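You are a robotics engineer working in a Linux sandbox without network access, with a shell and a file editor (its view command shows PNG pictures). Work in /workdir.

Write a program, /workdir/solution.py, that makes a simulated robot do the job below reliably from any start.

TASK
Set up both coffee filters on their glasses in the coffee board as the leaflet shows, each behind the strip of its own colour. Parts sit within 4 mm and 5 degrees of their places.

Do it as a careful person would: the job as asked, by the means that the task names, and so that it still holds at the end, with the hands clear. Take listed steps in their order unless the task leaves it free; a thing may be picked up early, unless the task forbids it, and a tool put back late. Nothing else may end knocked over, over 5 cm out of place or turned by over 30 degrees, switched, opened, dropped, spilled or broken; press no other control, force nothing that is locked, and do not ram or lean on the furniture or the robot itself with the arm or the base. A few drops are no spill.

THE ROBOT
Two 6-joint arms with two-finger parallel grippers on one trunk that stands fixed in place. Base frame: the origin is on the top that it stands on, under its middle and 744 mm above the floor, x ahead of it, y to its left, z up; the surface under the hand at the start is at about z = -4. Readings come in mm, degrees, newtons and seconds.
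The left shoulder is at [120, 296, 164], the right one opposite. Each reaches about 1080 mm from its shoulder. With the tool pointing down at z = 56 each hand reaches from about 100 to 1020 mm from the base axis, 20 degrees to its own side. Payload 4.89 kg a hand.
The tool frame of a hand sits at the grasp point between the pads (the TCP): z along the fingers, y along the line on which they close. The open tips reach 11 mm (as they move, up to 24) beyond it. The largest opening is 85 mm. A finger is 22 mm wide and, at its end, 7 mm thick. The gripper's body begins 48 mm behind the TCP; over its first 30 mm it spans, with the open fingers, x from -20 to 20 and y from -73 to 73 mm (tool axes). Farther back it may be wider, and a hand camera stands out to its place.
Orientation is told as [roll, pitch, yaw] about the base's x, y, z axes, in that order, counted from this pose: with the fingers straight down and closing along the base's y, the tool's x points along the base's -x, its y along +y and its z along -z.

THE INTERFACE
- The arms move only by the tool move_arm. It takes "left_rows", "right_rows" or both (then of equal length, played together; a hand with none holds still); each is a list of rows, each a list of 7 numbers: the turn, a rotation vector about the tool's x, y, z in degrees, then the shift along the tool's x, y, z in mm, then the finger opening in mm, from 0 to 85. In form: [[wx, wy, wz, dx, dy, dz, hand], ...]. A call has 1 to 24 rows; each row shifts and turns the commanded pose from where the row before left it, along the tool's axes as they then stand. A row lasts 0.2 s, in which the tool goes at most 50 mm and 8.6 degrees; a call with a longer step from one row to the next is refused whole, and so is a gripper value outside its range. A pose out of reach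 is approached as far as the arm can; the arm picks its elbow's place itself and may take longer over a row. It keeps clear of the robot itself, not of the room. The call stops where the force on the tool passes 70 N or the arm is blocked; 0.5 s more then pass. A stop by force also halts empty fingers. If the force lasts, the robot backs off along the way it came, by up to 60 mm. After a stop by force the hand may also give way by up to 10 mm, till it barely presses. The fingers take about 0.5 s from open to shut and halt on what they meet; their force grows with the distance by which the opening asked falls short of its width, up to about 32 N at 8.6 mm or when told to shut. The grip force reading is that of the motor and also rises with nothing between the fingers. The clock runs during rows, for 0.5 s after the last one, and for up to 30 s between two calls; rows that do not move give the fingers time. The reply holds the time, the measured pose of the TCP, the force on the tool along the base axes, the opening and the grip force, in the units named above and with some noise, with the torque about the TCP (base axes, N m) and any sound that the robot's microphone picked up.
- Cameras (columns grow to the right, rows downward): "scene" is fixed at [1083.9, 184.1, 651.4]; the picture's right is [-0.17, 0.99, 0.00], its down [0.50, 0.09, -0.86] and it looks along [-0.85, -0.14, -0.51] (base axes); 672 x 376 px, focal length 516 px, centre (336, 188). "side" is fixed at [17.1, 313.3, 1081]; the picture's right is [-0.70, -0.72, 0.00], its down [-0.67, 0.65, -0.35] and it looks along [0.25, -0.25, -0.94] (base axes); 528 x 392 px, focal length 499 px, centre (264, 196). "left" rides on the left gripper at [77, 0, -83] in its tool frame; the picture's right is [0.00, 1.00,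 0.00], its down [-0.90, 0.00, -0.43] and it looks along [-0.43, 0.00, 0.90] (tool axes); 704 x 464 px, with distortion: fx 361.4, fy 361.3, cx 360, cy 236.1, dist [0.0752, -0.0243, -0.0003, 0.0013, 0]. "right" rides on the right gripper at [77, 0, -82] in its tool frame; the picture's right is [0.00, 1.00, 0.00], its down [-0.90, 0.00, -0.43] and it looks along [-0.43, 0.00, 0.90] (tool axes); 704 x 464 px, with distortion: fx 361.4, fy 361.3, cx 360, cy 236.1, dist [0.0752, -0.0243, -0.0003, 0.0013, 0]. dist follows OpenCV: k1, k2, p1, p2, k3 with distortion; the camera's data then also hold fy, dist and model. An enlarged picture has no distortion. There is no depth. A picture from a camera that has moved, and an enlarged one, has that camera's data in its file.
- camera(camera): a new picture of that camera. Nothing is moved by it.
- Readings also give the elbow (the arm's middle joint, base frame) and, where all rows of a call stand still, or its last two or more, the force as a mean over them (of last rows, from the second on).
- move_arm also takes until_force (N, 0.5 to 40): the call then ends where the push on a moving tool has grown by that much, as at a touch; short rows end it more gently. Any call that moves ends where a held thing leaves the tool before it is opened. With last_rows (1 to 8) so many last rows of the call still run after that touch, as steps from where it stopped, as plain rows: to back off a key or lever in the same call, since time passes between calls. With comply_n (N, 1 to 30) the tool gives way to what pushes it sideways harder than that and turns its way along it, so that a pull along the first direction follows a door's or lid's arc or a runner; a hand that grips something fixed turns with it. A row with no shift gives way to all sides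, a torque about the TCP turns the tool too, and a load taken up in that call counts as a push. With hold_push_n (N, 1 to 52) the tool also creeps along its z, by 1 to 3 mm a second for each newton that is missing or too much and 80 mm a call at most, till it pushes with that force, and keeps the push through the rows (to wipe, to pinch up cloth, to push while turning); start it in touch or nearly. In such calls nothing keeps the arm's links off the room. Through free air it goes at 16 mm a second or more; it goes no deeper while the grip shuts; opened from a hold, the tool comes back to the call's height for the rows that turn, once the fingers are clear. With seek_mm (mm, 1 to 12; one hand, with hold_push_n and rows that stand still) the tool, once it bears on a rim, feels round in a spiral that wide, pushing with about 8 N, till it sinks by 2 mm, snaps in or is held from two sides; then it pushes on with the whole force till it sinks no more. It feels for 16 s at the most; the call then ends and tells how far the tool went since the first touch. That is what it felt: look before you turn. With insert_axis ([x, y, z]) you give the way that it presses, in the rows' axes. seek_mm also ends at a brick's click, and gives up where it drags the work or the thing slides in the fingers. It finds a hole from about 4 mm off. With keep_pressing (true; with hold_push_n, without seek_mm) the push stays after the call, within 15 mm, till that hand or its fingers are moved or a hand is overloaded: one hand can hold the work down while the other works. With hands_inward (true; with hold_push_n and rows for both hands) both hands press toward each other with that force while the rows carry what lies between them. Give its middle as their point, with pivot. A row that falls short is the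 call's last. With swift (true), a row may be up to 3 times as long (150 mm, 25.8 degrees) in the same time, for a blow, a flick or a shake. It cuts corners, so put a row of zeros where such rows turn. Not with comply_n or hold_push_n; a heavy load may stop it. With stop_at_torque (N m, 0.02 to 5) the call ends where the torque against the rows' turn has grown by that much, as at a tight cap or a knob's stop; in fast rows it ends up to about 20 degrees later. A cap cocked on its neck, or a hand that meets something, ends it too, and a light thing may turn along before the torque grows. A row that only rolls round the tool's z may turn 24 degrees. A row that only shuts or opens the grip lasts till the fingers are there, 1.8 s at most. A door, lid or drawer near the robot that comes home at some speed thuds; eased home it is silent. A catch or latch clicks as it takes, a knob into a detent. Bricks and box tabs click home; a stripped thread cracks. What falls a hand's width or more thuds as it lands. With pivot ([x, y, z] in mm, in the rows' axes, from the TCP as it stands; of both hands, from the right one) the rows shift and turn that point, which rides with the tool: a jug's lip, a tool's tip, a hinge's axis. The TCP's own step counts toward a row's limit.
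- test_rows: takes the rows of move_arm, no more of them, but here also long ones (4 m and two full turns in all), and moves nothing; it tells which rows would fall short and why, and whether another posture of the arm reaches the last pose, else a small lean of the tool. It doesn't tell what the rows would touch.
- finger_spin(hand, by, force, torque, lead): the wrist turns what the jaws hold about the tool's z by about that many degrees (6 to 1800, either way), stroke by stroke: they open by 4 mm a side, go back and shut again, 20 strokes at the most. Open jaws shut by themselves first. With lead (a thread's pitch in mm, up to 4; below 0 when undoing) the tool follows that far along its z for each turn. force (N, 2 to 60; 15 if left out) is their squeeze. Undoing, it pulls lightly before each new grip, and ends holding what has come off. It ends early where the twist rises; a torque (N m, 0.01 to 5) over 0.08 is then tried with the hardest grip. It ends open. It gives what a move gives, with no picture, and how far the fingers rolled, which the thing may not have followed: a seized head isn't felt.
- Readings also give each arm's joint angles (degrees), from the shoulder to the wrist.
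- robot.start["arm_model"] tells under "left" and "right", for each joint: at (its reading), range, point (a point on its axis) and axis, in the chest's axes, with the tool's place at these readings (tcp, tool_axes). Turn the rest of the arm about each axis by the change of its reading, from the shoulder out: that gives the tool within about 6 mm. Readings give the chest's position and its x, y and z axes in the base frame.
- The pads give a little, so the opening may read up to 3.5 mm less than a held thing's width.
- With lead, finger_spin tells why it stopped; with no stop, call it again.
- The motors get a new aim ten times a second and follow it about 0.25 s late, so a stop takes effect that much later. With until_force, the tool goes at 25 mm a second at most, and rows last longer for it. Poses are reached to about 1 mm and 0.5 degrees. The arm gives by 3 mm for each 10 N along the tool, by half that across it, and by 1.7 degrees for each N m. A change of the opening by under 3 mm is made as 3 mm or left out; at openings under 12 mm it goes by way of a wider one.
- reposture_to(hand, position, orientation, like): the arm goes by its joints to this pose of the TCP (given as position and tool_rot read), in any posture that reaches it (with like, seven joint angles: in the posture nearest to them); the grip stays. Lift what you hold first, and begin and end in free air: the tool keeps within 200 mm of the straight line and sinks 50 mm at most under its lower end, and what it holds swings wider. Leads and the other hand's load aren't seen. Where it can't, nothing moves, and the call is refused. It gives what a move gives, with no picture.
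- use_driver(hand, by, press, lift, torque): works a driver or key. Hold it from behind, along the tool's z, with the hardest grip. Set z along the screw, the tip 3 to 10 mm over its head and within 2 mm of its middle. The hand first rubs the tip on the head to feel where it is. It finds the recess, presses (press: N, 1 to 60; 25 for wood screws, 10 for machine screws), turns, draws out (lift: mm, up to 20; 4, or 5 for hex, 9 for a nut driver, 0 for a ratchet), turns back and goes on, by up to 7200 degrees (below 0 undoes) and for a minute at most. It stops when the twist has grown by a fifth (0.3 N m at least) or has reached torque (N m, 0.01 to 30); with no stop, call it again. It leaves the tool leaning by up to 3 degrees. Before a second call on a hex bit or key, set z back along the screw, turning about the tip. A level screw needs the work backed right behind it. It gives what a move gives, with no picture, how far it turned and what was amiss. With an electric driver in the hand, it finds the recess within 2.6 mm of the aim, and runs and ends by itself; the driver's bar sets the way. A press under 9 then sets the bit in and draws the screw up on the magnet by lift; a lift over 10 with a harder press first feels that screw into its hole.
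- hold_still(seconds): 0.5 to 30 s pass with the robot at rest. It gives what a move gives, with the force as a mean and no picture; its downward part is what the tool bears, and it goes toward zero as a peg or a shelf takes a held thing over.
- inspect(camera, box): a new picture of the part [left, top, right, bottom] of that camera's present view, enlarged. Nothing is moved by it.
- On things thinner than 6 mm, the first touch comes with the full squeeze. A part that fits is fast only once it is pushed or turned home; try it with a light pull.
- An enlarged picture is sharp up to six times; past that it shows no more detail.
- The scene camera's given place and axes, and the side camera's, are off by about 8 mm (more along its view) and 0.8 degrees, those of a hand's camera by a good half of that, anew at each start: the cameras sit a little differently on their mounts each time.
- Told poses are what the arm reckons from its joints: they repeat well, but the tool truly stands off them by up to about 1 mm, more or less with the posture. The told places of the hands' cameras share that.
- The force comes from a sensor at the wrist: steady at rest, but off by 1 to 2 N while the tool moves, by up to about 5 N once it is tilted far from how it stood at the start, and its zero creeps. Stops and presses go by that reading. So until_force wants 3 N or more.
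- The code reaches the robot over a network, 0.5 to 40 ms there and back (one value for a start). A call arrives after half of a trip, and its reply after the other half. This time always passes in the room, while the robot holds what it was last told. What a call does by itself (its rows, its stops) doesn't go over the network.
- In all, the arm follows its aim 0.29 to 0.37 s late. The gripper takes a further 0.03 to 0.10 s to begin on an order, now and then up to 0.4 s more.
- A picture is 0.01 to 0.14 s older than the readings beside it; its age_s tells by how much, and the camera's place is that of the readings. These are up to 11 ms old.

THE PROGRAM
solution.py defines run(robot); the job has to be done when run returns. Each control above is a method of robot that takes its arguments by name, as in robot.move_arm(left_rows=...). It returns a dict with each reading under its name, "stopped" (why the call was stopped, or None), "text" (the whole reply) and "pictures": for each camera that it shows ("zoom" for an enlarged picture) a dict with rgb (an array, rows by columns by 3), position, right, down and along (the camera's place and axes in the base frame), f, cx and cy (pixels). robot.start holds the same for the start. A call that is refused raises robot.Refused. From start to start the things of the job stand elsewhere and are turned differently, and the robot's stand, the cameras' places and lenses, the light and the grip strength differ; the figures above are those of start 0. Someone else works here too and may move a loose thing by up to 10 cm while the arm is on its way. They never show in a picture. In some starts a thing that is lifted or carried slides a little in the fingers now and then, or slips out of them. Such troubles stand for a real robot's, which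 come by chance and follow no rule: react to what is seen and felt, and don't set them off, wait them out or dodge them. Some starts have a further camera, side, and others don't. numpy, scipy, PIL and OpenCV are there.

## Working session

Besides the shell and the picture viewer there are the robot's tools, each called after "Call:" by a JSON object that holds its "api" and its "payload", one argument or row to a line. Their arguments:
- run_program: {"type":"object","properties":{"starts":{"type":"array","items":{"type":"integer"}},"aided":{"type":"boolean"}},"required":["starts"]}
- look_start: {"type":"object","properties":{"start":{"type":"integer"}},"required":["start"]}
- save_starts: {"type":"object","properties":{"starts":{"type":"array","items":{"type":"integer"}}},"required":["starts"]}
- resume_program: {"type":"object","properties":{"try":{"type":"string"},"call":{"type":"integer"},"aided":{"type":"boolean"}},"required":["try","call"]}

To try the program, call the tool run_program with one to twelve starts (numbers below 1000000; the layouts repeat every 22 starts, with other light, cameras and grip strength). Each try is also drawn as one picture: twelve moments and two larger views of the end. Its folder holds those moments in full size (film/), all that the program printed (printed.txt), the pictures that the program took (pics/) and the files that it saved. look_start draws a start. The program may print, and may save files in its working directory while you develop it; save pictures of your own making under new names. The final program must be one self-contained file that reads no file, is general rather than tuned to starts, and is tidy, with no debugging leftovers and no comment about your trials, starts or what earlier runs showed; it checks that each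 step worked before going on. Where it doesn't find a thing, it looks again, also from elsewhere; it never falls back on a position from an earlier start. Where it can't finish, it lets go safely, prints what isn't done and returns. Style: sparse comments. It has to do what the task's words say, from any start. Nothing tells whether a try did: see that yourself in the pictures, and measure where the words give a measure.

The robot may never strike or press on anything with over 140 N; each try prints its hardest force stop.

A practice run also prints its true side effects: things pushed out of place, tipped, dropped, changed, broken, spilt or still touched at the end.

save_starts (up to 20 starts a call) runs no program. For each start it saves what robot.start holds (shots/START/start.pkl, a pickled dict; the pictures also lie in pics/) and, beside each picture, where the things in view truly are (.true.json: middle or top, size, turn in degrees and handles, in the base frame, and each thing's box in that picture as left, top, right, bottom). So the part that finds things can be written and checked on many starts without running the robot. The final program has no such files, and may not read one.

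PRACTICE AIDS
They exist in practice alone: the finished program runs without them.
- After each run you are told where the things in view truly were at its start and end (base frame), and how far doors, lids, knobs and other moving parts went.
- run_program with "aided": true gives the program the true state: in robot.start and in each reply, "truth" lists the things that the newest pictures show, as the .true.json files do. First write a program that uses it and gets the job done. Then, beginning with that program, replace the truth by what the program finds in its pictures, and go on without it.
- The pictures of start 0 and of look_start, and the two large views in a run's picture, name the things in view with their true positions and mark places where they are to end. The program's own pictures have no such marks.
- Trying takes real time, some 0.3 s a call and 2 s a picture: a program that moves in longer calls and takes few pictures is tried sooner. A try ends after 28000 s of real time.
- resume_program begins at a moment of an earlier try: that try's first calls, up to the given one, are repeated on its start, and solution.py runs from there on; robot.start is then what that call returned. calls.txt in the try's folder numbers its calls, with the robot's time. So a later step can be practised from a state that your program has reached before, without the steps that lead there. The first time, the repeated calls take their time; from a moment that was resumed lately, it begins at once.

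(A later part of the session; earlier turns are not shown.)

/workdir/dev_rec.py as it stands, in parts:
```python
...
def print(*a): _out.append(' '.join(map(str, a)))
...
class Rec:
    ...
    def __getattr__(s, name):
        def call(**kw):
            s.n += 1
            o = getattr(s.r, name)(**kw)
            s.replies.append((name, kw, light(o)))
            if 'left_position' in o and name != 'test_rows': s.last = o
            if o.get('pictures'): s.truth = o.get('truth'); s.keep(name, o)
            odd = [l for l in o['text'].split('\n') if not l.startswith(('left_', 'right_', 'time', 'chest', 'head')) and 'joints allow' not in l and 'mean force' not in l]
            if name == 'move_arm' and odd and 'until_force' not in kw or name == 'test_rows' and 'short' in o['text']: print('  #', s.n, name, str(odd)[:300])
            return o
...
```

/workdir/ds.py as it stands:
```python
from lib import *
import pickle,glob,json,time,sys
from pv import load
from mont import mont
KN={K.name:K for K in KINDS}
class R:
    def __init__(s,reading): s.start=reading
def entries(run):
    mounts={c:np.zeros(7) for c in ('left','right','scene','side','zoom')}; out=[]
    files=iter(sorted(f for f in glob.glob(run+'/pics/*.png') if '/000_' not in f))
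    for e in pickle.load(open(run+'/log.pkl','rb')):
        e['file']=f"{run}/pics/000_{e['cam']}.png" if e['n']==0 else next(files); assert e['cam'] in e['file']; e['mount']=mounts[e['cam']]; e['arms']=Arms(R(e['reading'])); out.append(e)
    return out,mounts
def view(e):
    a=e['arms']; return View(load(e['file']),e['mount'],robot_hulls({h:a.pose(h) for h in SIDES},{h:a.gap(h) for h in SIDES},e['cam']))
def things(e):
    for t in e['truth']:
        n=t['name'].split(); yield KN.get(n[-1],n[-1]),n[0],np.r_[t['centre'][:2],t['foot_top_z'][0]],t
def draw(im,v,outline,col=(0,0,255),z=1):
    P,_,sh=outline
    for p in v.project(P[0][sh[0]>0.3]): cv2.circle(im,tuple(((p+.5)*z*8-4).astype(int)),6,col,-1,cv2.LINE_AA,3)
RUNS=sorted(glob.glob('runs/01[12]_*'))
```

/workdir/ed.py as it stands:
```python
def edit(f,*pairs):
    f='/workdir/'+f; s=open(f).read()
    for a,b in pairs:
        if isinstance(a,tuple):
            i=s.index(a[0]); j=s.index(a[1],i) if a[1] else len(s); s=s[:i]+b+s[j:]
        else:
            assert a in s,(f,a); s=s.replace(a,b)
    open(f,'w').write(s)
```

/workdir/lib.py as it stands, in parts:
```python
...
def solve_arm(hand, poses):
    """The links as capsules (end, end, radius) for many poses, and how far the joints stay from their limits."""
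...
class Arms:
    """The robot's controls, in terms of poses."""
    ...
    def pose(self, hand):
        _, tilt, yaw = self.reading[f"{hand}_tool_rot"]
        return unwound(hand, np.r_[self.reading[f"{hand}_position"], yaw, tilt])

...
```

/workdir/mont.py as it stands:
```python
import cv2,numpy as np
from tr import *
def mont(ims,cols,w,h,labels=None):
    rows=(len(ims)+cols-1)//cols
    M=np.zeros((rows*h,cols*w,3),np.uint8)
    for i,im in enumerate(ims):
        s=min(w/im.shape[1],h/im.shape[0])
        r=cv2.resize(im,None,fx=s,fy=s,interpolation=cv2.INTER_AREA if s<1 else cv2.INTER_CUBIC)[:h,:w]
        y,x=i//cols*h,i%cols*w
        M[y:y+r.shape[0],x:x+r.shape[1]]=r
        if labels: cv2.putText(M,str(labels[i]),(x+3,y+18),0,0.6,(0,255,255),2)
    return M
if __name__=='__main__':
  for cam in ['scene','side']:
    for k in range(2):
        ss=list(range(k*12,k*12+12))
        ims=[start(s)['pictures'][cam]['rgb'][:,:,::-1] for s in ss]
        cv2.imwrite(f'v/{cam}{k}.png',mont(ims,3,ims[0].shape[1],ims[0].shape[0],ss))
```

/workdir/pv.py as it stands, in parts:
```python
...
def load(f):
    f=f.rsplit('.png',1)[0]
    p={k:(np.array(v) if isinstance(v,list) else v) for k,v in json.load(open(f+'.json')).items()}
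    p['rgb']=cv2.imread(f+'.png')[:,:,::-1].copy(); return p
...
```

Call:
{"api": "run_program", "payload": {
  "starts": [88,99,104,105,106,107],
  "aided": true
}}

```text
start 88: the program ran to its end; ended at 827 s after 616 calls; force stops 0; side effects: none; picture: runs/017_start88/film.png
truly, at the start (base frame, mm): coffee glass middle [368.0, 145.0, 33.0], turned -76.0 degrees; silver filter plate middle [242.0, -385.0, 6.0], turned -151.0 degrees; silver filter chamber middle [356.0, 295.0, 23.0], turned 79.0 degrees; silver filter press middle [138.0, -85.0, 12.0], turned -169.0 degrees; silver filter lid middle [220.0, 442.0, 9.0], turned 133.0 degrees; coffee glass middle [383.0, -256.0, 33.0], turned -69.0 degrees; gold filter plate middle [211.0, 178.0, 6.0], turned -83.0 degrees; gold filter chamber middle [483.0, -300.0, 23.0], turned 77.0 degrees; gold filter press middle [102.0, 179.0, 12.0], turned 83.0 degrees; gold filter lid middle [224.0, -287.0, 9.0], turned 101.0 degrees; coffee filter leaflet middle [587.0, 64.0, 128.0], turned -98.0 degrees; coffee board middle [292.0, -54.0, 7.0], turned -84.0 degrees
truly, at the end (base frame, mm): coffee glass middle [286.0, 10.0, 45.0], turned -129.0 degrees; silver filter plate middle [286.0, 10.0, 84.0], turned 159.0 degrees; silver filter chamber middle [261.0, 181.0, 23.0], turned 149.0 degrees; silver filter press middle [138.0, -85.0, 12.0], turned -169.0 degrees; silver filter lid middle [220.0, 442.0, 9.0], turned 133.0 degrees; coffee glass middle [299.0, -119.0, 45.0], turned -46.0 degrees; gold filter plate middle [298.0, -119.0, 84.0], turned -93.0 degrees; gold filter chamber middle [483.0, -300.0, 23.0], turned 77.0 degrees; gold filter press middle [102.0, 179.0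, 12.0], turned 83.0 degrees; gold filter lid middle [224.0, -287.0, 9.0], turned 101.0 degrees; coffee filter leaflet middle [587.0, 64.0, 128.0], turned -98.0 degrees; coffee board middle [292.0, -54.0, 7.0], turned -84.0 degrees

start 99: the program ran to its end; ended at 960 s after 649 calls; force stops 0; side effects: none; picture: runs/017_start99/film.png
truly, at the start (base frame, mm): coffee glass middle [171.0, -257.0, 29.0], turned 15.0 degrees; silver filter plate middle [323.0, 258.0, 2.0], turned -147.0 degrees; silver filter chamber middle [405.0, -206.0, 19.0], turned 96.0 degrees; silver filter press middle [194.0, 383.0, 7.0], turned -103.0 degrees; silver filter lid middle [413.0, -398.0, 5.0], turned -77.0 degrees; coffee glass middle [2.0, 105.0, 29.0], turned 76.0 degrees; gold filter plate middle [27.0, -103.0, 2.0], turned 85.0 degrees; gold filter chamber middle [166.0, 169.0, 19.0], turned 153.0 degrees; gold filter press middle [200.0, -345.0, 7.0], turned -143.0 degrees; gold filter lid middle [356.0, 61.0, 5.0], turned 120.0 degrees; coffee board middle [176.0, -66.0, 2.0], turned 95.0 degrees
truly, at the end (base frame, mm): coffee glass middle [180.0, -131.0, 41.0], turned -138.0 degrees; silver filter plate middle [180.0, -129.0, 80.0], turned 107.0 degrees; silver filter chamber middle [349.0, -91.0, 19.0], turned -73.0 degrees; silver filter press middle [194.0, 383.0, 7.0], turned -103.0 degrees; silver filter lid middle [413.0, -398.0, 5.0], turned -77.0 degrees; coffee glass middle [170.0, -1.0, 41.0], turned -154.0 degrees; gold filter plate middle [171.0, -1.0, 80.0], turned 104.0 degrees; gold filter chamber middle [166.0, 169.0, 19.0], turned 153.0 degrees; gold filter press middle [200.0, -345.0, 7.0], turned -143.0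 degrees; gold filter lid middle [356.0, 61.0, 5.0], turned 120.0 degrees; coffee board middle [176.0, -66.0, 2.0], turned 95.0 degrees

start 104: the program ran to its end; ended at 1358 s after 902 calls; force stops 0; side effects: none; picture: runs/017_start104/film.png
truly, at the start (base frame, mm): coffee glass middle [239.0, 108.0, 31.0], turned -128.0 degrees; silver filter plate middle [51.0, -157.0, 4.0], turned 23.0 degrees; silver filter chamber middle [389.0, 130.0, 21.0], turned 8.0 degrees; silver filter press middle [36.0, -287.0, 9.0], turned 77.0 degrees; silver filter lid middle [85.0, 194.0, 7.0], turned 7.0 degrees; coffee glass middle [404.0, -303.0, 31.0], turned -60.0 degrees; gold filter plate middle [387.0, -140.0, 4.0], turned 159.0 degrees; gold filter chamber middle [307.0, -340.0, 21.0], turned -130.0 degrees; gold filter press middle [204.0, 260.0, 9.0], turned 6.0 degrees; gold filter lid middle [310.0, -473.0, 7.0], turned 176.0 degrees; coffee filter leaflet middle [604.0, -106.0, 126.0], turned -91.0 degrees; coffee board middle [252.0, -108.0, 4.0], turned -91.0 degrees
truly, at the end (base frame, mm): coffee glass middle [250.0, -173.0, 43.0], turned 155.0 degrees; silver filter plate middle [253.0, -42.0, 82.0], turned -89.0 degrees; silver filter chamber middle [411.0, -89.0, 21.0], turned -74.0 degrees; silver filter press middle [36.0, -287.0, 9.0], turned 77.0 degrees; silver filter lid middle [85.0, 194.0, 7.0], turned 7.0 degrees; coffee glass middle [254.0, -43.0, 43.0], turned -70.0 degrees; gold filter plate middle [251.0, -173.0, 82.0], turned -140.0 degrees; gold filter chamber middle [307.0, -340.0, 21.0], turned -130.0 degrees; gold filter press middle [204.0, 260.0, 9.0], turned 6.0 degrees; gold filter lid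 middle [310.0, -473.0, 7.0], turned 176.0 degrees; coffee filter leaflet middle [604.0, -106.0, 126.0], turned -91.0 degrees; coffee board middle [252.0, -108.0, 4.0], turned -91.0 degrees

start 105: the program ran to its end; ended at 534 s after 331 calls; force stops 0; side effects: none; picture: runs/017_start105/film.png
truly, at the start (base frame, mm): coffee glass middle [300.0, 150.0, 29.0], turned 129.0 degrees; silver filter plate middle [211.0, -370.0, 2.0], turned -122.0 degrees; silver filter chamber middle [326.0, 269.0, 19.0], turned 89.0 degrees; silver filter press middle [353.0, -143.0, 8.0], turned -79.0 degrees; silver filter lid middle [193.0, 141.0, 5.0], turned 177.0 degrees; coffee glass middle [316.0, -250.0, 29.0], turned -89.0 degrees; gold filter plate middle [49.0, 166.0, 2.0], turned -171.0 degrees; gold filter chamber middle [65.0, -111.0, 19.0], turned 56.0 degrees; gold filter press middle [169.0, 260.0, 8.0], turned -102.0 degrees; gold filter lid middle [254.0, -520.0, 5.0], turned 42.0 degrees; coffee filter leaflet middle [568.0, -126.0, 124.0], turned -85.0 degrees; coffee board middle [244.0, -39.0, 3.0], turned -94.0 degrees
truly, at the end (base frame, mm): coffee glass middle [249.0, 26.0, 41.0], turned -15.0 degrees; silver filter plate middle [211.0, -370.0, 2.0], turned -122.0 degrees; silver filter chamber middle [326.0, 268.0, 19.0], turned 90.0 degrees; silver filter press middle [353.0, -143.0, 8.0], turned -79.0 degrees; silver filter lid middle [193.0, 141.0, 5.0], turned 177.0 degrees; coffee glass middle [231.0, -237.0, 19.0], turned 32.0 degrees; gold filter plate middle [49.0, 166.0, 2.0], turned -171.0 degrees; gold filter chamber middle [65.0, -111.0, 19.0], turned 56.0 degrees; gold filter press middle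 [169.0, 260.0, 8.0], turned -102.0 degrees; gold filter lid middle [254.0, -520.0, 5.0], turned 42.0 degrees

start 106: the program ran to its end; ended at 1039 s after 688 calls; force stops 0; side effects: none; picture: runs/017_start106/film.png
truly, at the start (base frame, mm): coffee glass middle [447.0, 216.0, 30.0], turned 180.0 degrees; silver filter plate middle [-45.0, 106.0, 3.0], turned 46.0 degrees; silver filter chamber middle [516.0, 467.0, 20.0], turned -149.0 degrees; silver filter press middle [113.0, 140.0, 9.0], turned -72.0 degrees; silver filter lid middle [617.0, 240.0, 6.0], turned 100.0 degrees; coffee glass middle [224.0, 71.0, 30.0], turned -131.0 degrees; gold filter plate middle [387.0, 408.0, 3.0], turned 157.0 degrees; gold filter chamber middle [-181.0, 40.0, 20.0], turned 117.0 degrees; gold filter press middle [493.0, 339.0, 9.0], turned 58.0 degrees; gold filter lid middle [105.0, -24.0, 6.0], turned 38.0 degrees; coffee filter leaflet middle [454.0, -6.0, 126.0], turned -147.0 degrees; coffee board middle [267.0, 238.0, 4.0], turned -145.0 degrees
truly, at the end (base frame, mm): coffee glass middle [320.0, 275.0, 42.0], turned 131.0 degrees; silver filter plate middle [319.0, 276.0, 81.0], turned -14.0 degrees; silver filter chamber middle [260.0, 421.0, 20.0], turned -81.0 degrees; silver filter press middle [113.0, 140.0, 9.0], turned -72.0 degrees; silver filter lid middle [617.0, 240.0, 6.0], turned 100.0 degrees; coffee glass middle [213.0, 201.0, 42.0], turned 103.0 degrees; gold filter plate middle [212.0, 202.0, 81.0], turned -113.0 degrees; gold filter chamber middle [-181.0, 40.0, 20.0], turned 117.0 degrees; gold filter press middle [493.0, 339.0, 9.0], turned 58.0 degrees; gold filter lid middle [105.0, -24.0,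 6.0], turned 38.0 degrees; coffee board middle [267.0, 238.0, 4.0], turned -145.0 degrees

start 107: the program ran to its end; ended at 763 s after 581 calls; force stops 0; side effects: none; picture: runs/017_start107/film.png
truly, at the start (base frame, mm): coffee glass middle [366.0, 108.0, 34.0], turned 123.0 degrees; silver filter plate middle [64.0, -276.0, 7.0], turned 101.0 degrees; silver filter chamber middle [396.0, -48.0, 24.0], turned -35.0 degrees; silver filter press middle [284.0, -417.0, 13.0], turned -149.0 degrees; silver filter lid middle [169.0, 210.0, 10.0], turned -82.0 degrees; coffee glass middle [410.0, -246.0, 34.0], turned -97.0 degrees; gold filter plate middle [135.0, 72.0, 7.0], turned 47.0 degrees; gold filter chamber middle [158.0, -581.0, 24.0], turned -138.0 degrees; gold filter press middle [143.0, -84.0, 13.0], turned -67.0 degrees; gold filter lid middle [400.0, -515.0, 10.0], turned -123.0 degrees; coffee filter leaflet middle [606.0, -98.0, 130.0], turned -94.0 degrees
truly, at the end (base frame, mm): coffee glass middle [258.0, -182.0, 46.0], turned 144.0 degrees; silver filter plate middle [271.0, -54.0, 85.0], turned 81.0 degrees; silver filter chamber middle [410.0, -149.0, 24.0], turned -81.0 degrees; silver filter press middle [284.0, -417.0, 13.0], turned -149.0 degrees; silver filter lid middle [169.0, 210.0, 10.0], turned -82.0 degrees; coffee glass middle [270.0, -54.0, 46.0], turned -150.0 degrees; gold filter plate middle [258.0, -182.0, 85.0], turned 137.0 degrees; gold filter chamber middle [158.0, -581.0, 24.0], turned -138.0 degrees; gold filter press middle [143.0, -84.0, 13.0], turned -67.0 degrees; gold filter lid middle [400.0, -515.0, 10.0], turned -123.0 degrees; coffee filter leaflet middle [606.0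, -98.0, 130.0], turned -94.0 degrees; coffee board middle [264.0, -119.0, 8.0], turned -96.0 degrees
```

```bash
cd /workdir && cat > o.sh <<'E'
for r in runs/$1*; do echo "== $r"; grep -v '^  insert\| call [0-9]* t ' $r/out.txt | cut -c1-${2:-200} | uniq -c | cut -c6-; done
E
sh o.sh 017
```

```text
== runs/017_start104
 1   LAID [  74. -243.   21.] [-10.          57.22662232]
 1   pick [ 110. -252.   21.] [ 0.98 -0.18  0.04] 0.82 [('left', [-10.0, 48.0])] 100
 1 The glass of the silver filter: it is not where it was.
 1   pick [ 109. -252.   21.] [ 0.98 -0.18  0.04] 0.76 [('left', [-10.0, 48.0])] 274
 1 The glass of the gold filter: it is not where it was.
 1   # 346 test_rows ['left hand would fall short: row 22, 23, 24 (row 22: the arm would meet the other arm; short by 3.0 mm and 0.0 degrees; no clear posture reaches the last pose from here; it does wit
 1   # 347 test_rows ['left hand would fall short: row 21, 22, 23, 24 (row 21: the arm would meet the other arm; short by 9.0 mm and 0.0 degrees; no clear posture reaches the last pose from here)']
 1   pick [ 109. -252.   21.] [ 0.98 -0.19  0.04] 0.68 [('left', [-191.0, -32.0])] 423
 1   put_down 55 439
 1   # 463 move_arm ['stopped in row 1 (right hand): the held thing left the tool; the commanded pose is now the measured one']
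 1 The glass of the gold filter: it slipped out of the fingers.
 1   # 510 move_arm ['stopped in row 8 (right hand): the held thing left the tool; the commanded pose is now the measured one']
 1 The plate of the silver filter: it slipped out of the fingers.
 1   LAID [ 123. -247.   21.] [80.         56.71521282]
 1   pick [ 122. -217.   20.] [0.16 0.99 0.04] 0.78 [('right', [81.0, 48.0])] 628
 1   put_down -40 639
 2 The chamber of the silver filter: its seat is not to be seen.
 1   put_down 0 696
 2 The chamber of the silver filter: its seat is not to be seen.
 1   put_down 0 749
 2 The chamber of the silver filter: its seat is not to be seen.
 1   put_down 0 802
 2 The chamber of the silver filter: its seat is not to be seen.
 1   put_down 0 854
 1 The chamber of the silver filter: its seat is not to be seen.
 1 Stopped: the chamber of the silver filter could not be set up. Not done: the chamber of the silver filter, the press of the silver filter, the lid of the silver filter, the chamber of the gold filter,
 1   put_down 0 891
 1 real 1202 cpu 199
== runs/017_start105
 1   # 47 move_arm ['hardest press of base, trunk or arm so far: 76 N', 'stops so far: 1']
 1   # 48 move_arm ['hardest press of base, trunk or arm so far: 76 N', 'stops so far: 1']
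 1   LAID [546. 220.  20.] [-150.           57.07222582]
 1   # 50 move_arm ['hardest press of base, trunk or arm so far: 76 N', 'stops so far: 1']
 1   # 53 move_arm ['hardest press of base, trunk or arm so far: 76 N', 'stops so far: 1']
 1   # 56 move_arm ['hardest press of base, trunk or arm so far: 76 N', 'stops so far: 1']
 1   # 59 move_arm ['hardest press of base, trunk or arm so far: 76 N', 'stops so far: 1']
 1   # 62 move_arm ['hardest press of base, trunk or arm so far: 76 N', 'stops so far: 1']
 1   # 65 move_arm ['hardest press of base, trunk or arm so far: 76 N', 'stops so far: 1']
 1   # 68 move_arm ['hardest press of base, trunk or arm so far: 76 N', 'stops so far: 1']
 1   # 70 move_arm ['hardest press of base, trunk or arm so far: 76 N', 'stops so far: 1']
 1   # 73 move_arm ['hardest press of base, trunk or arm so far: 76 N', 'stops so far: 1']
 1   # 76 move_arm ['hardest press of base, trunk or arm so far: 76 N', 'stops so far: 1']
 1   # 79 move_arm ['hardest press of base, trunk or arm so far: 76 N', 'stops so far: 1']
 1   # 82 move_arm ['hardest press of base, trunk or arm so far: 76 N', 'stops so far: 1']
 1   # 85 move_arm ['hardest press of base, trunk or arm so far: 76 N', 'stops so far: 1']
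 1   # 88 move_arm ['hardest press of base, trunk or arm so far: 76 N', 'stops so far: 1']
 1   pick [491. 187.  20.] [-0.88 -0.48  0.04] 0.47 [('left', [29.0, -32.0])] 89
 1   # 91 move_arm ['hardest press of base, trunk or arm so far: 76 N', 'stops so far: 1']
 1   # 92 move_arm ['hardest press of base, trunk or arm so far: 76 N', 'stops so far: 1']
 1   # 94 move_arm ['hardest press of base, trunk or arm so far: 76 N', 'stops so far: 1']
 1   # 95 move_arm ['hardest press of base, trunk or arm so far: 76 N', 'stops so far: 1']
 1   # 96 move_arm ['hardest press of base, trunk or arm so far: 76 N', 'stops so far: 1']
 1   # 99 move_arm ['hardest press of base, trunk or arm so far: 76 N', 'stops so far: 1']
 1   # 100 move_arm ['hardest press of base, trunk or arm so far: 76 N', 'stops so far: 1']
 1   put_down 55 100
 1   # 102 move_arm ['hardest press of base, trunk or arm so far: 76 N', 'stops so far: 1']
 1   # 104 move_arm ['hardest press of base, trunk or arm so far: 76 N', 'stops so far: 1']
 1   # 105 move_arm ['hardest press of base, trunk or arm so far: 76 N', 'stops so far: 1']
 1   # 106 move_arm ['hardest press of base, trunk or arm so far: 76 N', 'stops so far: 1']
 1   # 109 move_arm ['hardest press of base, trunk or arm so far: 76 N', 'stops so far: 1']
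 1   # 111 move_arm ['hardest press of base, trunk or arm so far: 76 N', 'stops so far: 1']
 1   # 112 move_arm ['hardest press of base, trunk or arm so far: 76 N', 'stops so far: 1']
 1   # 113 move_arm ['hardest press of base, trunk or arm so far: 76 N', 'stops so far: 1']
 1   # 116 move_arm ['hardest press of base, trunk or arm so far: 76 N', 'stops so far: 1']
 1   # 117 move_arm ['hardest press of base, trunk or arm so far: 76 N', 'stops so far: 1']
 1   # 120 move_arm ['hardest press of base, trunk or arm so far: 76 N', 'stops so far: 1']
 1   # 121 move_arm ['hardest press of base, trunk or arm so far: 76 N', 'stops so far: 1']
 1   # 124 move_arm ['hardest press of base, trunk or arm so far: 76 N', 'stops so far: 1']
 1   # 126 move_arm ['hardest press of base, trunk or arm so far: 76 N', 'stops so far: 1']
 1   # 127 move_arm ['hardest press of base, trunk or arm so far: 76 N', 'stops so far: 1']
 1   # 128 move_arm ['hardest press of base, trunk or arm so far: 76 N', 'stops so far: 1']
 1   # 129 move_arm ['hardest press of base, trunk or arm so far: 76 N', 'stops so far: 1']
 1   # 131 move_arm ['hardest press of base, trunk or arm so far: 76 N', 'stops so far: 1']
 1   # 132 move_arm ['hardest press of base, trunk or arm so far: 76 N', 'stops so far: 1']
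 1   # 133 move_arm ['hardest press of base, trunk or arm so far: 76 N', 'stops so far: 1']
 1   # 136 move_arm ['hardest press of base, trunk or arm so far: 76 N', 'stops so far: 1']
 1   # 137 move_arm ['hardest press of base, trunk or arm so far: 76 N', 'stops so far: 1']
 1   # 139 move_arm ['hardest press of base, trunk or arm so far: 76 N', 'stops so far: 1']
 1   # 140 move_arm ['hardest press of base, trunk or arm so far: 76 N', 'stops so far: 1']
 1   # 141 move_arm ['hardest press of base, trunk or arm so far: 76 N', 'stops so far: 1']
 1   # 144 move_arm ['hardest press of base, trunk or arm so far: 76 N', 'stops so far: 1']
 1   # 145 move_arm ['hardest press of base, trunk or arm so far: 76 N', 'stops so far: 1']
 1   # 147 move_arm ['hardest press of base, trunk or arm so far: 76 N', 'stops so far: 1']
 1   # 148 move_arm ['hardest press of base, trunk or arm so far: 76 N', 'stops so far: 1']
 1   # 150 move_arm ['hardest press of base, trunk or arm so far: 76 N', 'stops so far: 1']
 1   # 151 move_arm ["right hand out of reach, approached as far as the arm can: row 5 (row 5: the arm would meet the robot's body; short by 10.0 mm and 0.0 degrees)", 'hardest press of base, trunk or ar
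 1   LAID [ 211. -206.   19.] [-60.          56.57563921]
 1   # 153 move_arm ["right hand out of reach, approached as far as the arm can: row 1 (row 1: the arm would meet the robot's body; short by 4.0 mm and 1.0 degrees)", 'hardest press of base, trunk or arm
 1   # 156 move_arm ['hardest press of base, trunk or arm so far: 76 N', 'stops so far: 1']
 1   # 159 move_arm ['hardest press of base, trunk or arm so far: 76 N', 'stops so far: 1']
 1   # 161 move_arm ['hardest press of base, trunk or arm so far: 76 N', 'stops so far: 1']
 1   # 164 move_arm ['hardest press of base, trunk or arm so far: 76 N', 'stops so far: 1']
 1   # 167 move_arm ['hardest press of base, trunk or arm so far: 76 N', 'stops so far: 1']
 1   # 170 move_arm ['hardest press of base, trunk or arm so far: 76 N', 'stops so far: 1']
 1   # 171 move_arm ['hardest press of base, trunk or arm so far: 76 N', 'stops so far: 1']
 1   # 174 move_arm ['hardest press of base, trunk or arm so far: 76 N', 'stops so far: 1']
 1   # 177 move_arm ['hardest press of base, trunk or arm so far: 76 N', 'stops so far: 1']
 1   # 180 move_arm ['hardest press of base, trunk or arm so far: 76 N', 'stops so far: 1']
 1   # 183 move_arm ['hardest press of base, trunk or arm so far: 76 N', 'stops so far: 1']
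 1   # 184 move_arm ['hardest press of base, trunk or arm so far: 76 N', 'stops so far: 1']
 1   # 186 move_arm ['hardest press of base, trunk or arm so far: 76 N', 'stops so far: 1']
 1   # 187 move_arm ['hardest press of base, trunk or arm so far: 76 N', 'stops so far: 1']
 1   # 190 move_arm ['hardest press of base, trunk or arm so far: 76 N', 'stops so far: 1']
 1   # 191 move_arm ['hardest press of base, trunk or arm so far: 76 N', 'stops so far: 1']
 1   # 194 move_arm ['hardest press of base, trunk or arm so far: 76 N', 'stops so far: 1']
 1   # 196 move_arm ['hardest press of base, trunk or arm so far: 76 N', 'stops so far: 1']
 1   # 199 move_arm ['hardest press of base, trunk or arm so far: 76 N', 'stops so far: 1']
 1   # 202 move_arm ['hardest press of base, trunk or arm so far: 76 N', 'stops so far: 1']
 1   # 205 move_arm ['hardest press of base, trunk or arm so far: 76 N', 'stops so far: 1']
 1   # 208 move_arm ['hardest press of base, trunk or arm so far: 76 N', 'stops so far: 1']
 1   # 211 move_arm ['hardest press of base, trunk or arm so far: 76 N', 'stops so far: 1']
 1   # 214 move_arm ['hardest press of base, trunk or arm so far: 76 N', 'stops so far: 1']
 1   # 215 move_arm ['hardest press of base, trunk or arm so far: 76 N', 'stops so far: 1']
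 1   # 216 move_arm ['hardest press of base, trunk or arm so far: 76 N', 'stops so far: 1']
 1   # 219 move_arm ['hardest press of base, trunk or arm so far: 76 N', 'stops so far: 1']
 1   # 221 move_arm ['hardest press of base, trunk or arm so far: 76 N', 'stops so far: 1']
 1   # 224 move_arm ['hardest press of base, trunk or arm so far: 76 N', 'stops so far: 1']
 1   # 227 move_arm ['hardest press of base, trunk or arm so far: 76 N', 'stops so far: 1']
 1   # 230 move_arm ['hardest press of base, trunk or arm so far: 76 N', 'stops so far: 1']
 1   # 233 move_arm ['hardest press of base, trunk or arm so far: 76 N', 'stops so far: 1']
 1   # 236 move_arm ['hardest press of base, trunk or arm so far: 76 N', 'stops so far: 1']
 1   # 237 move_arm ['hardest press of base, trunk or arm so far: 76 N', 'stops so far: 1']
 1   # 240 move_arm ['hardest press of base, trunk or arm so far: 76 N', 'stops so far: 1']
 1   # 243 move_arm ['hardest press of base, trunk or arm so far: 76 N', 'stops so far: 1']
 1   # 246 move_arm ['hardest press of base, trunk or arm so far: 76 N', 'stops so far: 1']
 1   # 247 move_arm ['hardest press of base, trunk or arm so far: 76 N', 'stops so far: 1']
 1   # 250 move_arm ['hardest press of base, trunk or arm so far: 76 N', 'stops so far: 1']
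 1   # 253 move_arm ['hardest press of base, trunk or arm so far: 76 N', 'stops so far: 1']
 1   # 256 move_arm ['hardest press of base, trunk or arm so far: 76 N', 'stops so far: 1']
 1   # 257 move_arm ['hardest press of base, trunk or arm so far: 76 N', 'stops so far: 1']
 1   # 260 move_arm ['hardest press of base, trunk or arm so far: 76 N', 'stops so far: 1']
 1   # 263 move_arm ['hardest press of base, trunk or arm so far: 76 N', 'stops so far: 1']
 1   # 266 move_arm ['hardest press of base, trunk or arm so far: 76 N', 'stops so far: 1']
 1   # 268 move_arm ['hardest press of base, trunk or arm so far: 76 N', 'stops so far: 1']
 1   # 269 move_arm ['hardest press of base, trunk or arm so far: 76 N', 'stops so far: 1']
 1   # 272 move_arm ['hardest press of base, trunk or arm so far: 76 N', 'stops so far: 1']
 1   # 275 move_arm ['hardest press of base, trunk or arm so far: 76 N', 'stops so far: 1']
 1   # 278 move_arm ['hardest press of base, trunk or arm so far: 76 N', 'stops so far: 1']
 1   # 281 move_arm ['hardest press of base, trunk or arm so far: 76 N', 'stops so far: 1']
 1   # 283 move_arm ['hardest press of base, trunk or arm so far: 76 N', 'stops so far: 1']
 1   # 286 move_arm ['hardest press of base, trunk or arm so far: 76 N', 'stops so far: 1']
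 1   # 289 move_arm ['hardest press of base, trunk or arm so far: 76 N', 'stops so far: 1']
 1   # 292 move_arm ['hardest press of base, trunk or arm so far: 76 N', 'stops so far: 1']
 1   # 293 move_arm ['hardest press of base, trunk or arm so far: 76 N', 'stops so far: 1']
 1   # 294 move_arm ['hardest press of base, trunk or arm so far: 76 N', 'stops so far: 1']
 1   # 297 move_arm ['hardest press of base, trunk or arm so far: 76 N', 'stops so far: 1']
 1   # 298 move_arm ['hardest press of base, trunk or arm so far: 76 N', 'stops so far: 1']
 1   # 301 move_arm ['hardest press of base, trunk or arm so far: 76 N', 'stops so far: 1']
 1   # 304 move_arm ['hardest press of base, trunk or arm so far: 76 N', 'stops so far: 1']
 1   # 307 move_arm ['hardest press of base, trunk or arm so far: 76 N', 'stops so far: 1']
 1   # 310 move_arm ['hardest press of base, trunk or arm so far: 76 N', 'stops so far: 1']
 1   # 312 move_arm ['hardest press of base, trunk or arm so far: 76 N', 'stops so far: 1']
 1   # 313 move_arm ['hardest press of base, trunk or arm so far: 76 N', 'stops so far: 1']
 1   # 316 move_arm ['hardest press of base, trunk or arm so far: 76 N', 'stops so far: 1']
 1   # 317 move_arm ['hardest press of base, trunk or arm so far: 76 N', 'stops so far: 1']
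 1   # 320 move_arm ['hardest press of base, trunk or arm so far: 76 N', 'stops so far: 1']
 1   # 322 move_arm ['hardest press of base, trunk or arm so far: 76 N', 'stops so far: 1']
 1   # 323 move_arm ['hardest press of base, trunk or arm so far: 76 N', 'stops so far: 1']
 1 Stopped: the glass of the gold filter is nowhere to be seen. Not done: the plate of the silver filter, the chamber of the silver filter, the press of the silver filter, the lid of the silver filter, t
 1   # 326 move_arm ['hardest press of base, trunk or arm so far: 76 N', 'stops so far: 1']
 1   # 327 move_arm ['hardest press of base, trunk or arm so far: 76 N', 'stops so far: 1']
 1   # 329 move_arm ['hardest press of base, trunk or arm so far: 76 N', 'stops so far: 1']
 1   # 331 move_arm ['hardest press of base, trunk or arm so far: 76 N', 'stops so far: 1']
 1 real 473 cpu 93
== runs/017_start106
 1   LAID [195. 363.  20.] [30.         56.84542577]
 1   pick [228. 380.  21.] [0.87 0.5  0.04] 0.75 [('left', [30.0, 48.0])] 131
 1   put_down -40 141
 1   LAID [ 70. 254.  20.] [-150.           57.01054022]
 1   pick [ 40. 233.  21.] [-0.87 -0.5   0.04] 0.74 [('left', [30.0, -32.0])] 199
 1 The glass of the gold filter: it is not where it was.
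 1   pick [ 37. 231.  21.] [-0.85 -0.52  0.04] 0.45 [('left', [-149.0, 38.0])] 244
< truncated lines 174-389 >
... so far: 1']
 1   # 362 move_arm ['hardest press of base, trunk or arm so far: 75 N', 'stops so far: 1']
 1   # 364 move_arm ['hardest press of base, trunk or arm so far: 75 N', 'stops so far: 1']
 1   # 365 move_arm ['hardest press of base, trunk or arm so far: 75 N', 'stops so far: 1']
 1   # 366 move_arm ['hardest press of base, trunk or arm so far: 75 N', 'stops so far: 1']
 1   # 369 move_arm ['hardest press of base, trunk or arm so far: 75 N', 'stops so far: 1']
 1   # 370 move_arm ['hardest press of base, trunk or arm so far: 75 N', 'stops so far: 1']
 1   # 373 move_arm ['hardest press of base, trunk or arm so far: 75 N', 'stops so far: 1']
 1   # 374 move_arm ['hardest press of base, trunk or arm so far: 75 N', 'stops so far: 1']
 1   # 377 move_arm ['hardest press of base, trunk or arm so far: 75 N', 'stops so far: 1']
 1   # 378 move_arm ['hardest press of base, trunk or arm so far: 75 N', 'stops so far: 1']
 1   # 381 move_arm ['hardest press of base, trunk or arm so far: 75 N', 'stops so far: 1']
 1   # 382 move_arm ['hardest press of base, trunk or arm so far: 75 N', 'stops so far: 1']
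 1   # 385 move_arm ['hardest press of base, trunk or arm so far: 75 N', 'stops so far: 1']
 1   # 386 move_arm ['hardest press of base, trunk or arm so far: 75 N', 'stops so far: 1']
 1 The chamber of the silver filter: its seat is not to be seen.
 1   # 388 move_arm ['hardest press of base, trunk or arm so far: 75 N', 'stops so far: 1']
 1   # 390 move_arm ['hardest press of base, trunk or arm so far: 75 N', 'stops so far: 1']
 1   # 391 move_arm ['hardest press of base, trunk or arm so far: 75 N', 'stops so far: 1']
 1   # 394 move_arm ['hardest press of base, trunk or arm so far: 75 N', 'stops so far: 1']
 1   # 395 move_arm ['hardest press of base, trunk or arm so far: 75 N', 'stops so far: 1']
 1   # 398 move_arm ['hardest press of base, trunk or arm so far: 75 N', 'stops so far: 1']
 1   # 399 move_arm ['hardest press of base, trunk or arm so far: 75 N', 'stops so far: 1']
 1   # 402 move_arm ['hardest press of base, trunk or arm so far: 75 N', 'stops so far: 1']
 1   # 403 move_arm ['hardest press of base, trunk or arm so far: 75 N', 'stops so far: 1']
 1 The chamber of the silver filter: its seat is not to be seen.
 1   # 405 move_arm ['hardest press of base, trunk or arm so far: 75 N', 'stops so far: 1']
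 1   put_down 0 405
 1   # 407 move_arm ['hardest press of base, trunk or arm so far: 75 N', 'stops so far: 1']
 1   # 409 move_arm ['hardest press of base, trunk or arm so far: 75 N', 'stops so far: 1']
 1   # 410 move_arm ['hardest press of base, trunk or arm so far: 75 N', 'stops so far: 1']
 1   # 411 move_arm ['hardest press of base, trunk or arm so far: 75 N', 'stops so far: 1']
 1   # 413 move_arm ['hardest press of base, trunk or arm so far: 75 N', 'stops so far: 1']
 1   # 415 move_arm ['hardest press of base, trunk or arm so far: 75 N', 'stops so far: 1']
 1   # 417 move_arm ['hardest press of base, trunk or arm so far: 75 N', 'stops so far: 1']
 1   # 418 move_arm ['hardest press of base, trunk or arm so far: 75 N', 'stops so far: 1']
 1   # 419 move_arm ['hardest press of base, trunk or arm so far: 75 N', 'stops so far: 1']
 1   # 422 move_arm ['hardest press of base, trunk or arm so far: 75 N', 'stops so far: 1']
 1   # 423 move_arm ['hardest press of base, trunk or arm so far: 75 N', 'stops so far: 1']
 1   # 426 move_arm ['hardest press of base, trunk or arm so far: 75 N', 'stops so far: 1']
 1   # 427 move_arm ['hardest press of base, trunk or arm so far: 75 N', 'stops so far: 1']
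 1   # 430 move_arm ['hardest press of base, trunk or arm so far: 75 N', 'stops so far: 1']
 1   # 431 move_arm ['hardest press of base, trunk or arm so far: 75 N', 'stops so far: 1']
 1   # 434 move_arm ['hardest press of base, trunk or arm so far: 75 N', 'stops so far: 1']
 1   # 435 move_arm ['hardest press of base, trunk or arm so far: 75 N', 'stops so far: 1']
 1   # 438 move_arm ['hardest press of base, trunk or arm so far: 75 N', 'stops so far: 1']
 1   # 439 move_arm ['hardest press of base, trunk or arm so far: 75 N', 'stops so far: 1']
 1 The chamber of the silver filter: its seat is not to be seen.
 1   # 441 move_arm ['hardest press of base, trunk or arm so far: 75 N', 'stops so far: 1']
 1   # 443 move_arm ['hardest press of base, trunk or arm so far: 75 N', 'stops so far: 1']
 1   # 444 move_arm ['hardest press of base, trunk or arm so far: 75 N', 'stops so far: 1']
 1   # 447 move_arm ['hardest press of base, trunk or arm so far: 75 N', 'stops so far: 1']
 1   # 448 move_arm ['hardest press of base, trunk or arm so far: 75 N', 'stops so far: 1']
 1   # 451 move_arm ['hardest press of base, trunk or arm so far: 75 N', 'stops so far: 1']
 1   # 452 move_arm ['hardest press of base, trunk or arm so far: 75 N', 'stops so far: 1']
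 1   # 455 move_arm ['hardest press of base, trunk or arm so far: 75 N', 'stops so far: 1']
 1   # 456 move_arm ['hardest press of base, trunk or arm so far: 75 N', 'stops so far: 1']
 1 The chamber of the silver filter: its seat is not to be seen.
 1   # 458 move_arm ['hardest press of base, trunk or arm so far: 75 N', 'stops so far: 1']
 1   put_down 0 458
 1   # 460 move_arm ['hardest press of base, trunk or arm so far: 75 N', 'stops so far: 1']
 1   # 462 move_arm ['hardest press of base, trunk or arm so far: 75 N', 'stops so far: 1']
 1   # 463 move_arm ['hardest press of base, trunk or arm so far: 75 N', 'stops so far: 1']
 1   # 464 move_arm ['hardest press of base, trunk or arm so far: 75 N', 'stops so far: 1']
 1   # 466 move_arm ['hardest press of base, trunk or arm so far: 75 N', 'stops so far: 1']
 1   # 468 move_arm ['hardest press of base, trunk or arm so far: 75 N', 'stops so far: 1']
 1   # 470 move_arm ['hardest press of base, trunk or arm so far: 75 N', 'stops so far: 1']
 1   # 471 move_arm ['hardest press of base, trunk or arm so far: 75 N', 'stops so far: 1']
 1   # 472 move_arm ['hardest press of base, trunk or arm so far: 75 N', 'stops so far: 1']
 1   # 475 move_arm ['hardest press of base, trunk or arm so far: 75 N', 'stops so far: 1']
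 1   # 476 move_arm ['hardest press of base, trunk or arm so far: 75 N', 'stops so far: 1']
 1   # 479 move_arm ['hardest press of base, trunk or arm so far: 75 N', 'stops so far: 1']
 1   # 480 move_arm ['hardest press of base, trunk or arm so far: 75 N', 'stops so far: 1']
 1   # 483 move_arm ['hardest press of base, trunk or arm so far: 75 N', 'stops so far: 1']
 1   # 484 move_arm ['hardest press of base, trunk or arm so far: 75 N', 'stops so far: 1']
 1   # 487 move_arm ['hardest press of base, trunk or arm so far: 75 N', 'stops so far: 1']
 1   # 488 move_arm ['hardest press of base, trunk or arm so far: 75 N', 'stops so far: 1']
 1   # 491 move_arm ['hardest press of base, trunk or arm so far: 75 N', 'stops so far: 1']
 1   # 492 move_arm ['hardest press of base, trunk or arm so far: 75 N', 'stops so far: 1']
 1 The chamber of the silver filter: its seat is not to be seen.
 1   # 494 move_arm ['hardest press of base, trunk or arm so far: 75 N', 'stops so far: 1']
 1   # 496 move_arm ['hardest press of base, trunk or arm so far: 75 N', 'stops so far: 1']
 1   # 497 move_arm ['hardest press of base, trunk or arm so far: 75 N', 'stops so far: 1']
 1   # 500 move_arm ['hardest press of base, trunk or arm so far: 75 N', 'stops so far: 1']
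 1   # 501 move_arm ['hardest press of base, trunk or arm so far: 75 N', 'stops so far: 1']
 1   # 504 move_arm ['hardest press of base, trunk or arm so far: 75 N', 'stops so far: 1']
 1   # 505 move_arm ['hardest press of base, trunk or arm so far: 75 N', 'stops so far: 1']
 1   # 508 move_arm ['hardest press of base, trunk or arm so far: 75 N', 'stops so far: 1']
 1   # 509 move_arm ['hardest press of base, trunk or arm so far: 75 N', 'stops so far: 1']
 1 The chamber of the silver filter: its seat is not to be seen.
 1   # 511 move_arm ['hardest press of base, trunk or arm so far: 75 N', 'stops so far: 1']
 1   put_down 0 511
 1   # 513 move_arm ['hardest press of base, trunk or arm so far: 75 N', 'stops so far: 1']
 1   # 515 move_arm ['hardest press of base, trunk or arm so far: 75 N', 'stops so far: 1']
 1   # 516 move_arm ['hardest press of base, trunk or arm so far: 75 N', 'stops so far: 1']
 1   # 517 move_arm ['hardest press of base, trunk or arm so far: 75 N', 'stops so far: 1']
 1   # 519 move_arm ['hardest press of base, trunk or arm so far: 75 N', 'stops so far: 1']
 1   # 521 move_arm ['hardest press of base, trunk or arm so far: 75 N', 'stops so far: 1']
 1   # 523 move_arm ['hardest press of base, trunk or arm so far: 75 N', 'stops so far: 1']
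 1   # 524 move_arm ['hardest press of base, trunk or arm so far: 75 N', 'stops so far: 1']
 1   # 525 move_arm ['hardest press of base, trunk or arm so far: 75 N', 'stops so far: 1']
 1   # 528 move_arm ['hardest press of base, trunk or arm so far: 75 N', 'stops so far: 1']
 1   # 529 move_arm ['hardest press of base, trunk or arm so far: 75 N', 'stops so far: 1']
 1   # 532 move_arm ['hardest press of base, trunk or arm so far: 75 N', 'stops so far: 1']
 1   # 533 move_arm ['hardest press of base, trunk or arm so far: 75 N', 'stops so far: 1']
 1   # 536 move_arm ['hardest press of base, trunk or arm so far: 75 N', 'stops so far: 1']
 1   # 537 move_arm ['hardest press of base, trunk or arm so far: 75 N', 'stops so far: 1']
 1   # 540 move_arm ['hardest press of base, trunk or arm so far: 75 N', 'stops so far: 1']
 1   # 541 move_arm ['hardest press of base, trunk or arm so far: 75 N', 'stops so far: 1']
 1   # 544 move_arm ['hardest press of base, trunk or arm so far: 75 N', 'stops so far: 1']
 1   # 545 move_arm ['hardest press of base, trunk or arm so far: 75 N', 'stops so far: 1']
 1 The chamber of the silver filter: its seat is not to be seen.
 1   # 547 move_arm ['hardest press of base, trunk or arm so far: 75 N', 'stops so far: 1']
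 1   # 549 move_arm ['hardest press of base, trunk or arm so far: 75 N', 'stops so far: 1']
 1   # 550 move_arm ['hardest press of base, trunk or arm so far: 75 N', 'stops so far: 1']
 1   # 553 move_arm ['hardest press of base, trunk or arm so far: 75 N', 'stops so far: 1']
 1   # 554 move_arm ['hardest press of base, trunk or arm so far: 75 N', 'stops so far: 1']
 1   # 557 move_arm ['hardest press of base, trunk or arm so far: 75 N', 'stops so far: 1']
 1   # 558 move_arm ['hardest press of base, trunk or arm so far: 75 N', 'stops so far: 1']
 1   # 561 move_arm ['hardest press of base, trunk or arm so far: 75 N', 'stops so far: 1']
 1   # 562 move_arm ['hardest press of base, trunk or arm so far: 75 N', 'stops so far: 1']
 1 The chamber of the silver filter: its seat is not to be seen.
 1   # 564 move_arm ['hardest press of base, trunk or arm so far: 75 N', 'stops so far: 1']
 1   put_down 0 564
 1   # 566 move_arm ['hardest press of base, trunk or arm so far: 75 N', 'stops so far: 1']
 1   # 568 move_arm ['hardest press of base, trunk or arm so far: 75 N', 'stops so far: 1']
 1   # 569 move_arm ['hardest press of base, trunk or arm so far: 75 N', 'stops so far: 1']
 1   # 570 move_arm ['hardest press of base, trunk or arm so far: 75 N', 'stops so far: 1']
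 1   # 572 move_arm ['hardest press of base, trunk or arm so far: 75 N', 'stops so far: 1']
 1   # 574 move_arm ['hardest press of base, trunk or arm so far: 75 N', 'stops so far: 1']
 1   # 576 move_arm ['hardest press of base, trunk or arm so far: 75 N', 'stops so far: 1']
 1   # 577 move_arm ['hardest press of base, trunk or arm so far: 75 N', 'stops so far: 1']
 1   # 578 move_arm ['hardest press of base, trunk or arm so far: 75 N', 'stops so far: 1']
 1   # 581 move_arm ['hardest press of base, trunk or arm so far: 75 N', 'stops so far: 1']
 1   # 582 move_arm ['hardest press of base, trunk or arm so far: 75 N', 'stops so far: 1']
 1   # 585 move_arm ['hardest press of base, trunk or arm so far: 75 N', 'stops so far: 1']
 1   # 586 move_arm ['hardest press of base, trunk or arm so far: 75 N', 'stops so far: 1']
 1   # 589 move_arm ['hardest press of base, trunk or arm so far: 75 N', 'stops so far: 1']
 1   # 590 move_arm ['hardest press of base, trunk or arm so far: 75 N', 'stops so far: 1']
 1   # 593 move_arm ['hardest press of base, trunk or arm so far: 75 N', 'stops so far: 1']
 1   # 594 move_arm ['hardest press of base, trunk or arm so far: 75 N', 'stops so far: 1']
 1   # 597 move_arm ['hardest press of base, trunk or arm so far: 75 N', 'stops so far: 1']
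 1   # 598 move_arm ['hardest press of base, trunk or arm so far: 75 N', 'stops so far: 1']
 1 The chamber of the silver filter: its seat is not to be seen.
 1   # 600 move_arm ['hardest press of base, trunk or arm so far: 75 N', 'stops so far: 1']
 1 Stopped: the chamber of the silver filter could not be set up. Not done: the chamber of the silver filter, the press of the silver filter, the lid of the silver filter, the chamber of the gold filter,
 1   # 601 move_arm ['hardest press of base, trunk or arm so far: 75 N', 'stops so far: 1']
 1   put_down 0 601
 1   # 603 move_arm ['hardest press of base, trunk or arm so far: 75 N', 'stops so far: 1']
 1   # 605 move_arm ['hardest press of base, trunk or arm so far: 75 N', 'stops so far: 1']
 1   # 607 move_arm ['hardest press of base, trunk or arm so far: 75 N', 'stops so far: 1']
 1   # 608 move_arm ['hardest press of base, trunk or arm so far: 75 N', 'stops so far: 1']
 1   # 609 move_arm ['hardest press of base, trunk or arm so far: 75 N', 'stops so far: 1']
 1   # 612 move_arm ['hardest press of base, trunk or arm so far: 75 N', 'stops so far: 1']
 1   # 614 move_arm ['hardest press of base, trunk or arm so far: 75 N', 'stops so far: 1']
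 1   # 616 move_arm ['hardest press of base, trunk or arm so far: 75 N', 'stops so far: 1']
 1 real 782 cpu 92
== runs/017_start99
 1   LAID [ 294. -421.   19.] [ 0.         57.21464113]
 1   pick [ 315. -433.   19.] [1.   0.   0.04] 0.8 [('right', [-180.0, -32.0])] 101
 1   put_down 55 117
 1   LAID [205. 123.  18.] [10.         56.84422234]
 1   pick [244. 130.  19.] [0.98 0.17 0.04] 0.78 [('left', [-170.0, -32.0])] 233
 1   put_down 55 244
 1   LAID [  30. -292.   18.] [30.         57.20407502]
 1   pick [  57. -279.   17.] [0.87 0.5  0.04] 0.55 [('left', [30.0, 48.0])] 377
 1   put_down -40 390
 2 The chamber of the silver filter: its seat is not to be seen.
 1   put_down 0 444
 2 The chamber of the silver filter: its seat is not to be seen.
 1   put_down 0 497
 2 The chamber of the silver filter: its seat is not to be seen.
 1   put_down 0 550
 2 The chamber of the silver filter: its seat is not to be seen.
 1   put_down 0 603
 1 The chamber of the silver filter: its seat is not to be seen.
 1 Stopped: the chamber of the silver filter could not be set up. Not done: the chamber of the silver filter, the press of the silver filter, the lid of the silver filter, the chamber of the gold filter,
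 1   put_down 0 638
 1 real 889 cpu 116
```

```bash
cd /workdir && export OMP_NUM_THREADS=1 && python - <<'E'
from ed import edit
edit('dev_rec.py',("'chest', 'head'))","'chest', 'head', 'hardest', 'stops so'))"),("odd and 'until_force' not in kw or","odd and ('until_force' not in kw or 'leant' in o['text'] or 'reach' in o['text']) or"),("str(odd)[:300]","str(odd)[:130]"))
E
cat > o.sh <<'E'
for r in runs/$1*; do echo "== $r"; grep -v "^  insert\| call [0-9]* t \|\['hardest" $r/out.txt | cut -c1-${2:-150} | uniq -c | cut -c6- | head -${3:-24}; done
E
sh o.sh 017_start10[67] 110 40 | grep -v 'seat\|put_down 0'; sh o.sh 017_start88 110 | grep -v 'seat\|put_down 0'; cat > a1.py <<'E'
from ds import *
for run in sorted(glob.glob('runs/017*')):
    for n,(nm,k,o) in enumerate(pickle.load(open(run+'/replies.pkl','rb'))):
        if 'leant' in o.get('text','') or 'out of reach' in o.get('text',''):
            h=list(k)[0][:-5]; a=Arms(R(o)); p=a.pose(h); L,_=solve_arm(h,p[None])
            print(run[-3:],n,h,p.round(),[l[:110] for l in o['text'].split('\n') if 'leant' in l or 'stopped' in l],o[h+'_joint angles'],{x:(L[x][0][0].round().tolist(),L[x][1][0].round().tolist()) for x in ('wrist 1','wrist 2')})
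E
python a1.py | head -8
```

```text
== runs/017_start106
 1   LAID [195. 363.  20.] [30.         56.84542577]
 1   pick [228. 380.  21.] [0.87 0.5  0.04] 0.75 [('left', [30.0, 48.0])] 131
 1   put_down -40 141
 1   LAID [ 70. 254.  20.] [-150.           57.01054022]
 1   pick [ 40. 233.  21.] [-0.87 -0.5   0.04] 0.74 [('left', [30.0, -32.0])] 199
 1 The glass of the gold filter: it is not where it was.
 1   pick [ 37. 231.  21.] [-0.85 -0.52  0.04] 0.45 [('left', [-149.0, 38.0])] 244
 1   put_down -50 256
 1 The plate of the gold filter: it is not where it was.
 1   LAID [155.  17.  20.] [50.         57.32864523]
 1   pick [170.  40.  19.] [0.63 0.78 0.04] 0.76 [('right', [51.0, 38.0])] 407
 1   put_down -50 418
 1   put_down 10 475
 1   put_down -10 530
 1 Stopped: the chamber of the silver filter could not be set up. Not done: the chamber of the silver filter, the
 1 real 967 cpu 130
== runs/017_start107
 1   LAID [374. -89.  24.] [-80.         56.6847962]
 1   pick [ 380. -126.   24.] [ 0.18 -0.98  0.04] 0.74 [('right', [-79.0, 48.0])] 51
 1   put_down -40 61
 1   LAID [412. 170.  24.] [-70.          56.98476566]
 1   pick [419. 134.  25.] [ 0.31 -0.95  0.04] 0.75 [('left', [-72.0, 48.0])] 114
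 1 The glass of the gold filter: it is not where it was.
 1   pick [419. 135.  25.] [ 0.32 -0.95  0.04] 0.79 [('right', [-71.0, 48.0])] 143
 1   put_down -40 155
 1   LAID [262. 189.  24.] [-60.          56.85329228]
 1   pick [276. 166.  23.] [ 0.51 -0.86  0.04] 0.71 [('left', [-59.0, 48.0])] 305
 1   put_down -40 318
 1 Stopped: the chamber of the silver filter could not be set up. Not done: the chamber of the silver filter, the
 1 real 753 cpu 93
== runs/017_start88
 1   LAID [438. -66.  23.] [100.          56.88086892]
 1   pick [447.   2.  24.] [-0.12  0.99  0.04] 0.62 [('left', [-83.0, -32.0])] 103
 1   put_down 55 113
 1   LAID [ 412. -266.   23.] [-100.           56.91377805]
 1   pick [ 410. -302.   24.] [-0.16 -0.99  0.04] 0.55 [('right', [-99.0, 48.0])] 167
 1   put_down -40 177
 1   LAID [427.  -3.  23.] [120.          56.95406672]
 1   # 307 test_rows ['left hand would fall short: row 19, 20, 21, 22, 23, 24 (row 19: the arm would meet the oth
 1   # 308 test_rows ['left hand would fall short: row 17, 18, 19, 20, 21, 22, 23, 24 (row 17: the arm would meet
 1   pick [416.  23.  22.] [-0.48  0.88  0.04] 0.73 [('left', [118.0, 48.0])] 338
 1   put_down -40 349
 1 Stopped: the chamber of the silver filter could not be set up. Not done: the chamber of the silver filter, the
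 1 real 782 cpu 92
105 46 left [ 489.  185.   51. -150.   58.] ['the left forearm leant on something, up to 77 N', 'stopped in row 12 (left hand): the arm was blocked (forearm on something outside); the commanded pose is now t'] [34.6, 35.4, 0.0, 134.4, 203.9, 139.6, -131.3] {'wrist 1': ([328.0, 250.0, 126.0], [248.0, 135.0, 126.0]), 'wrist 2': ([231.0, 138.0, 115.0], [313.0, 81.0, 181.0])}
105 151 right [ 246. -263.   72.  -60.   57.] [] [-31.0, -7.4, 0.0, 147.6, 86.9, 66.4, 16.9] {'wrist 1': ([220.0, -533.0, 284.0], [293.0, -413.0, 284.0]), 'wrist 2': ([286.0, -401.0, 300.0], [347.0, -438.0, 204.0])}
105 153 right [ 246. -261.   75.  -59.   56.] [] [-30.5, -8.1, 0.0, 147.3, 86.3, 66.3, 16.7] {'wrist 1': ([224.0, -531.0, 288.0], [295.0, -410.0, 288.0]), 'wrist 2': ([288.0, -398.0, 304.0], [350.0, -434.0, 208.0])}
t88 56 left [427.   4.  45.  99.  57.] ['the left forearm leant on something, up to 77 N', 'stopped in row 12 (left hand): the arm was blocked (forearm on something outside); the commanded pose is now t'] [13.6, 34.8, 0.0, 138.8, 206.2, 40.3, 129.1] {'wrist 1': ([344.0, 367.0, 126.0], [312.0, 230.0, 126.0]), 'wrist 2': ([293.0, 227.0, 116.0], [394.0, 204.0, 177.0])}
```

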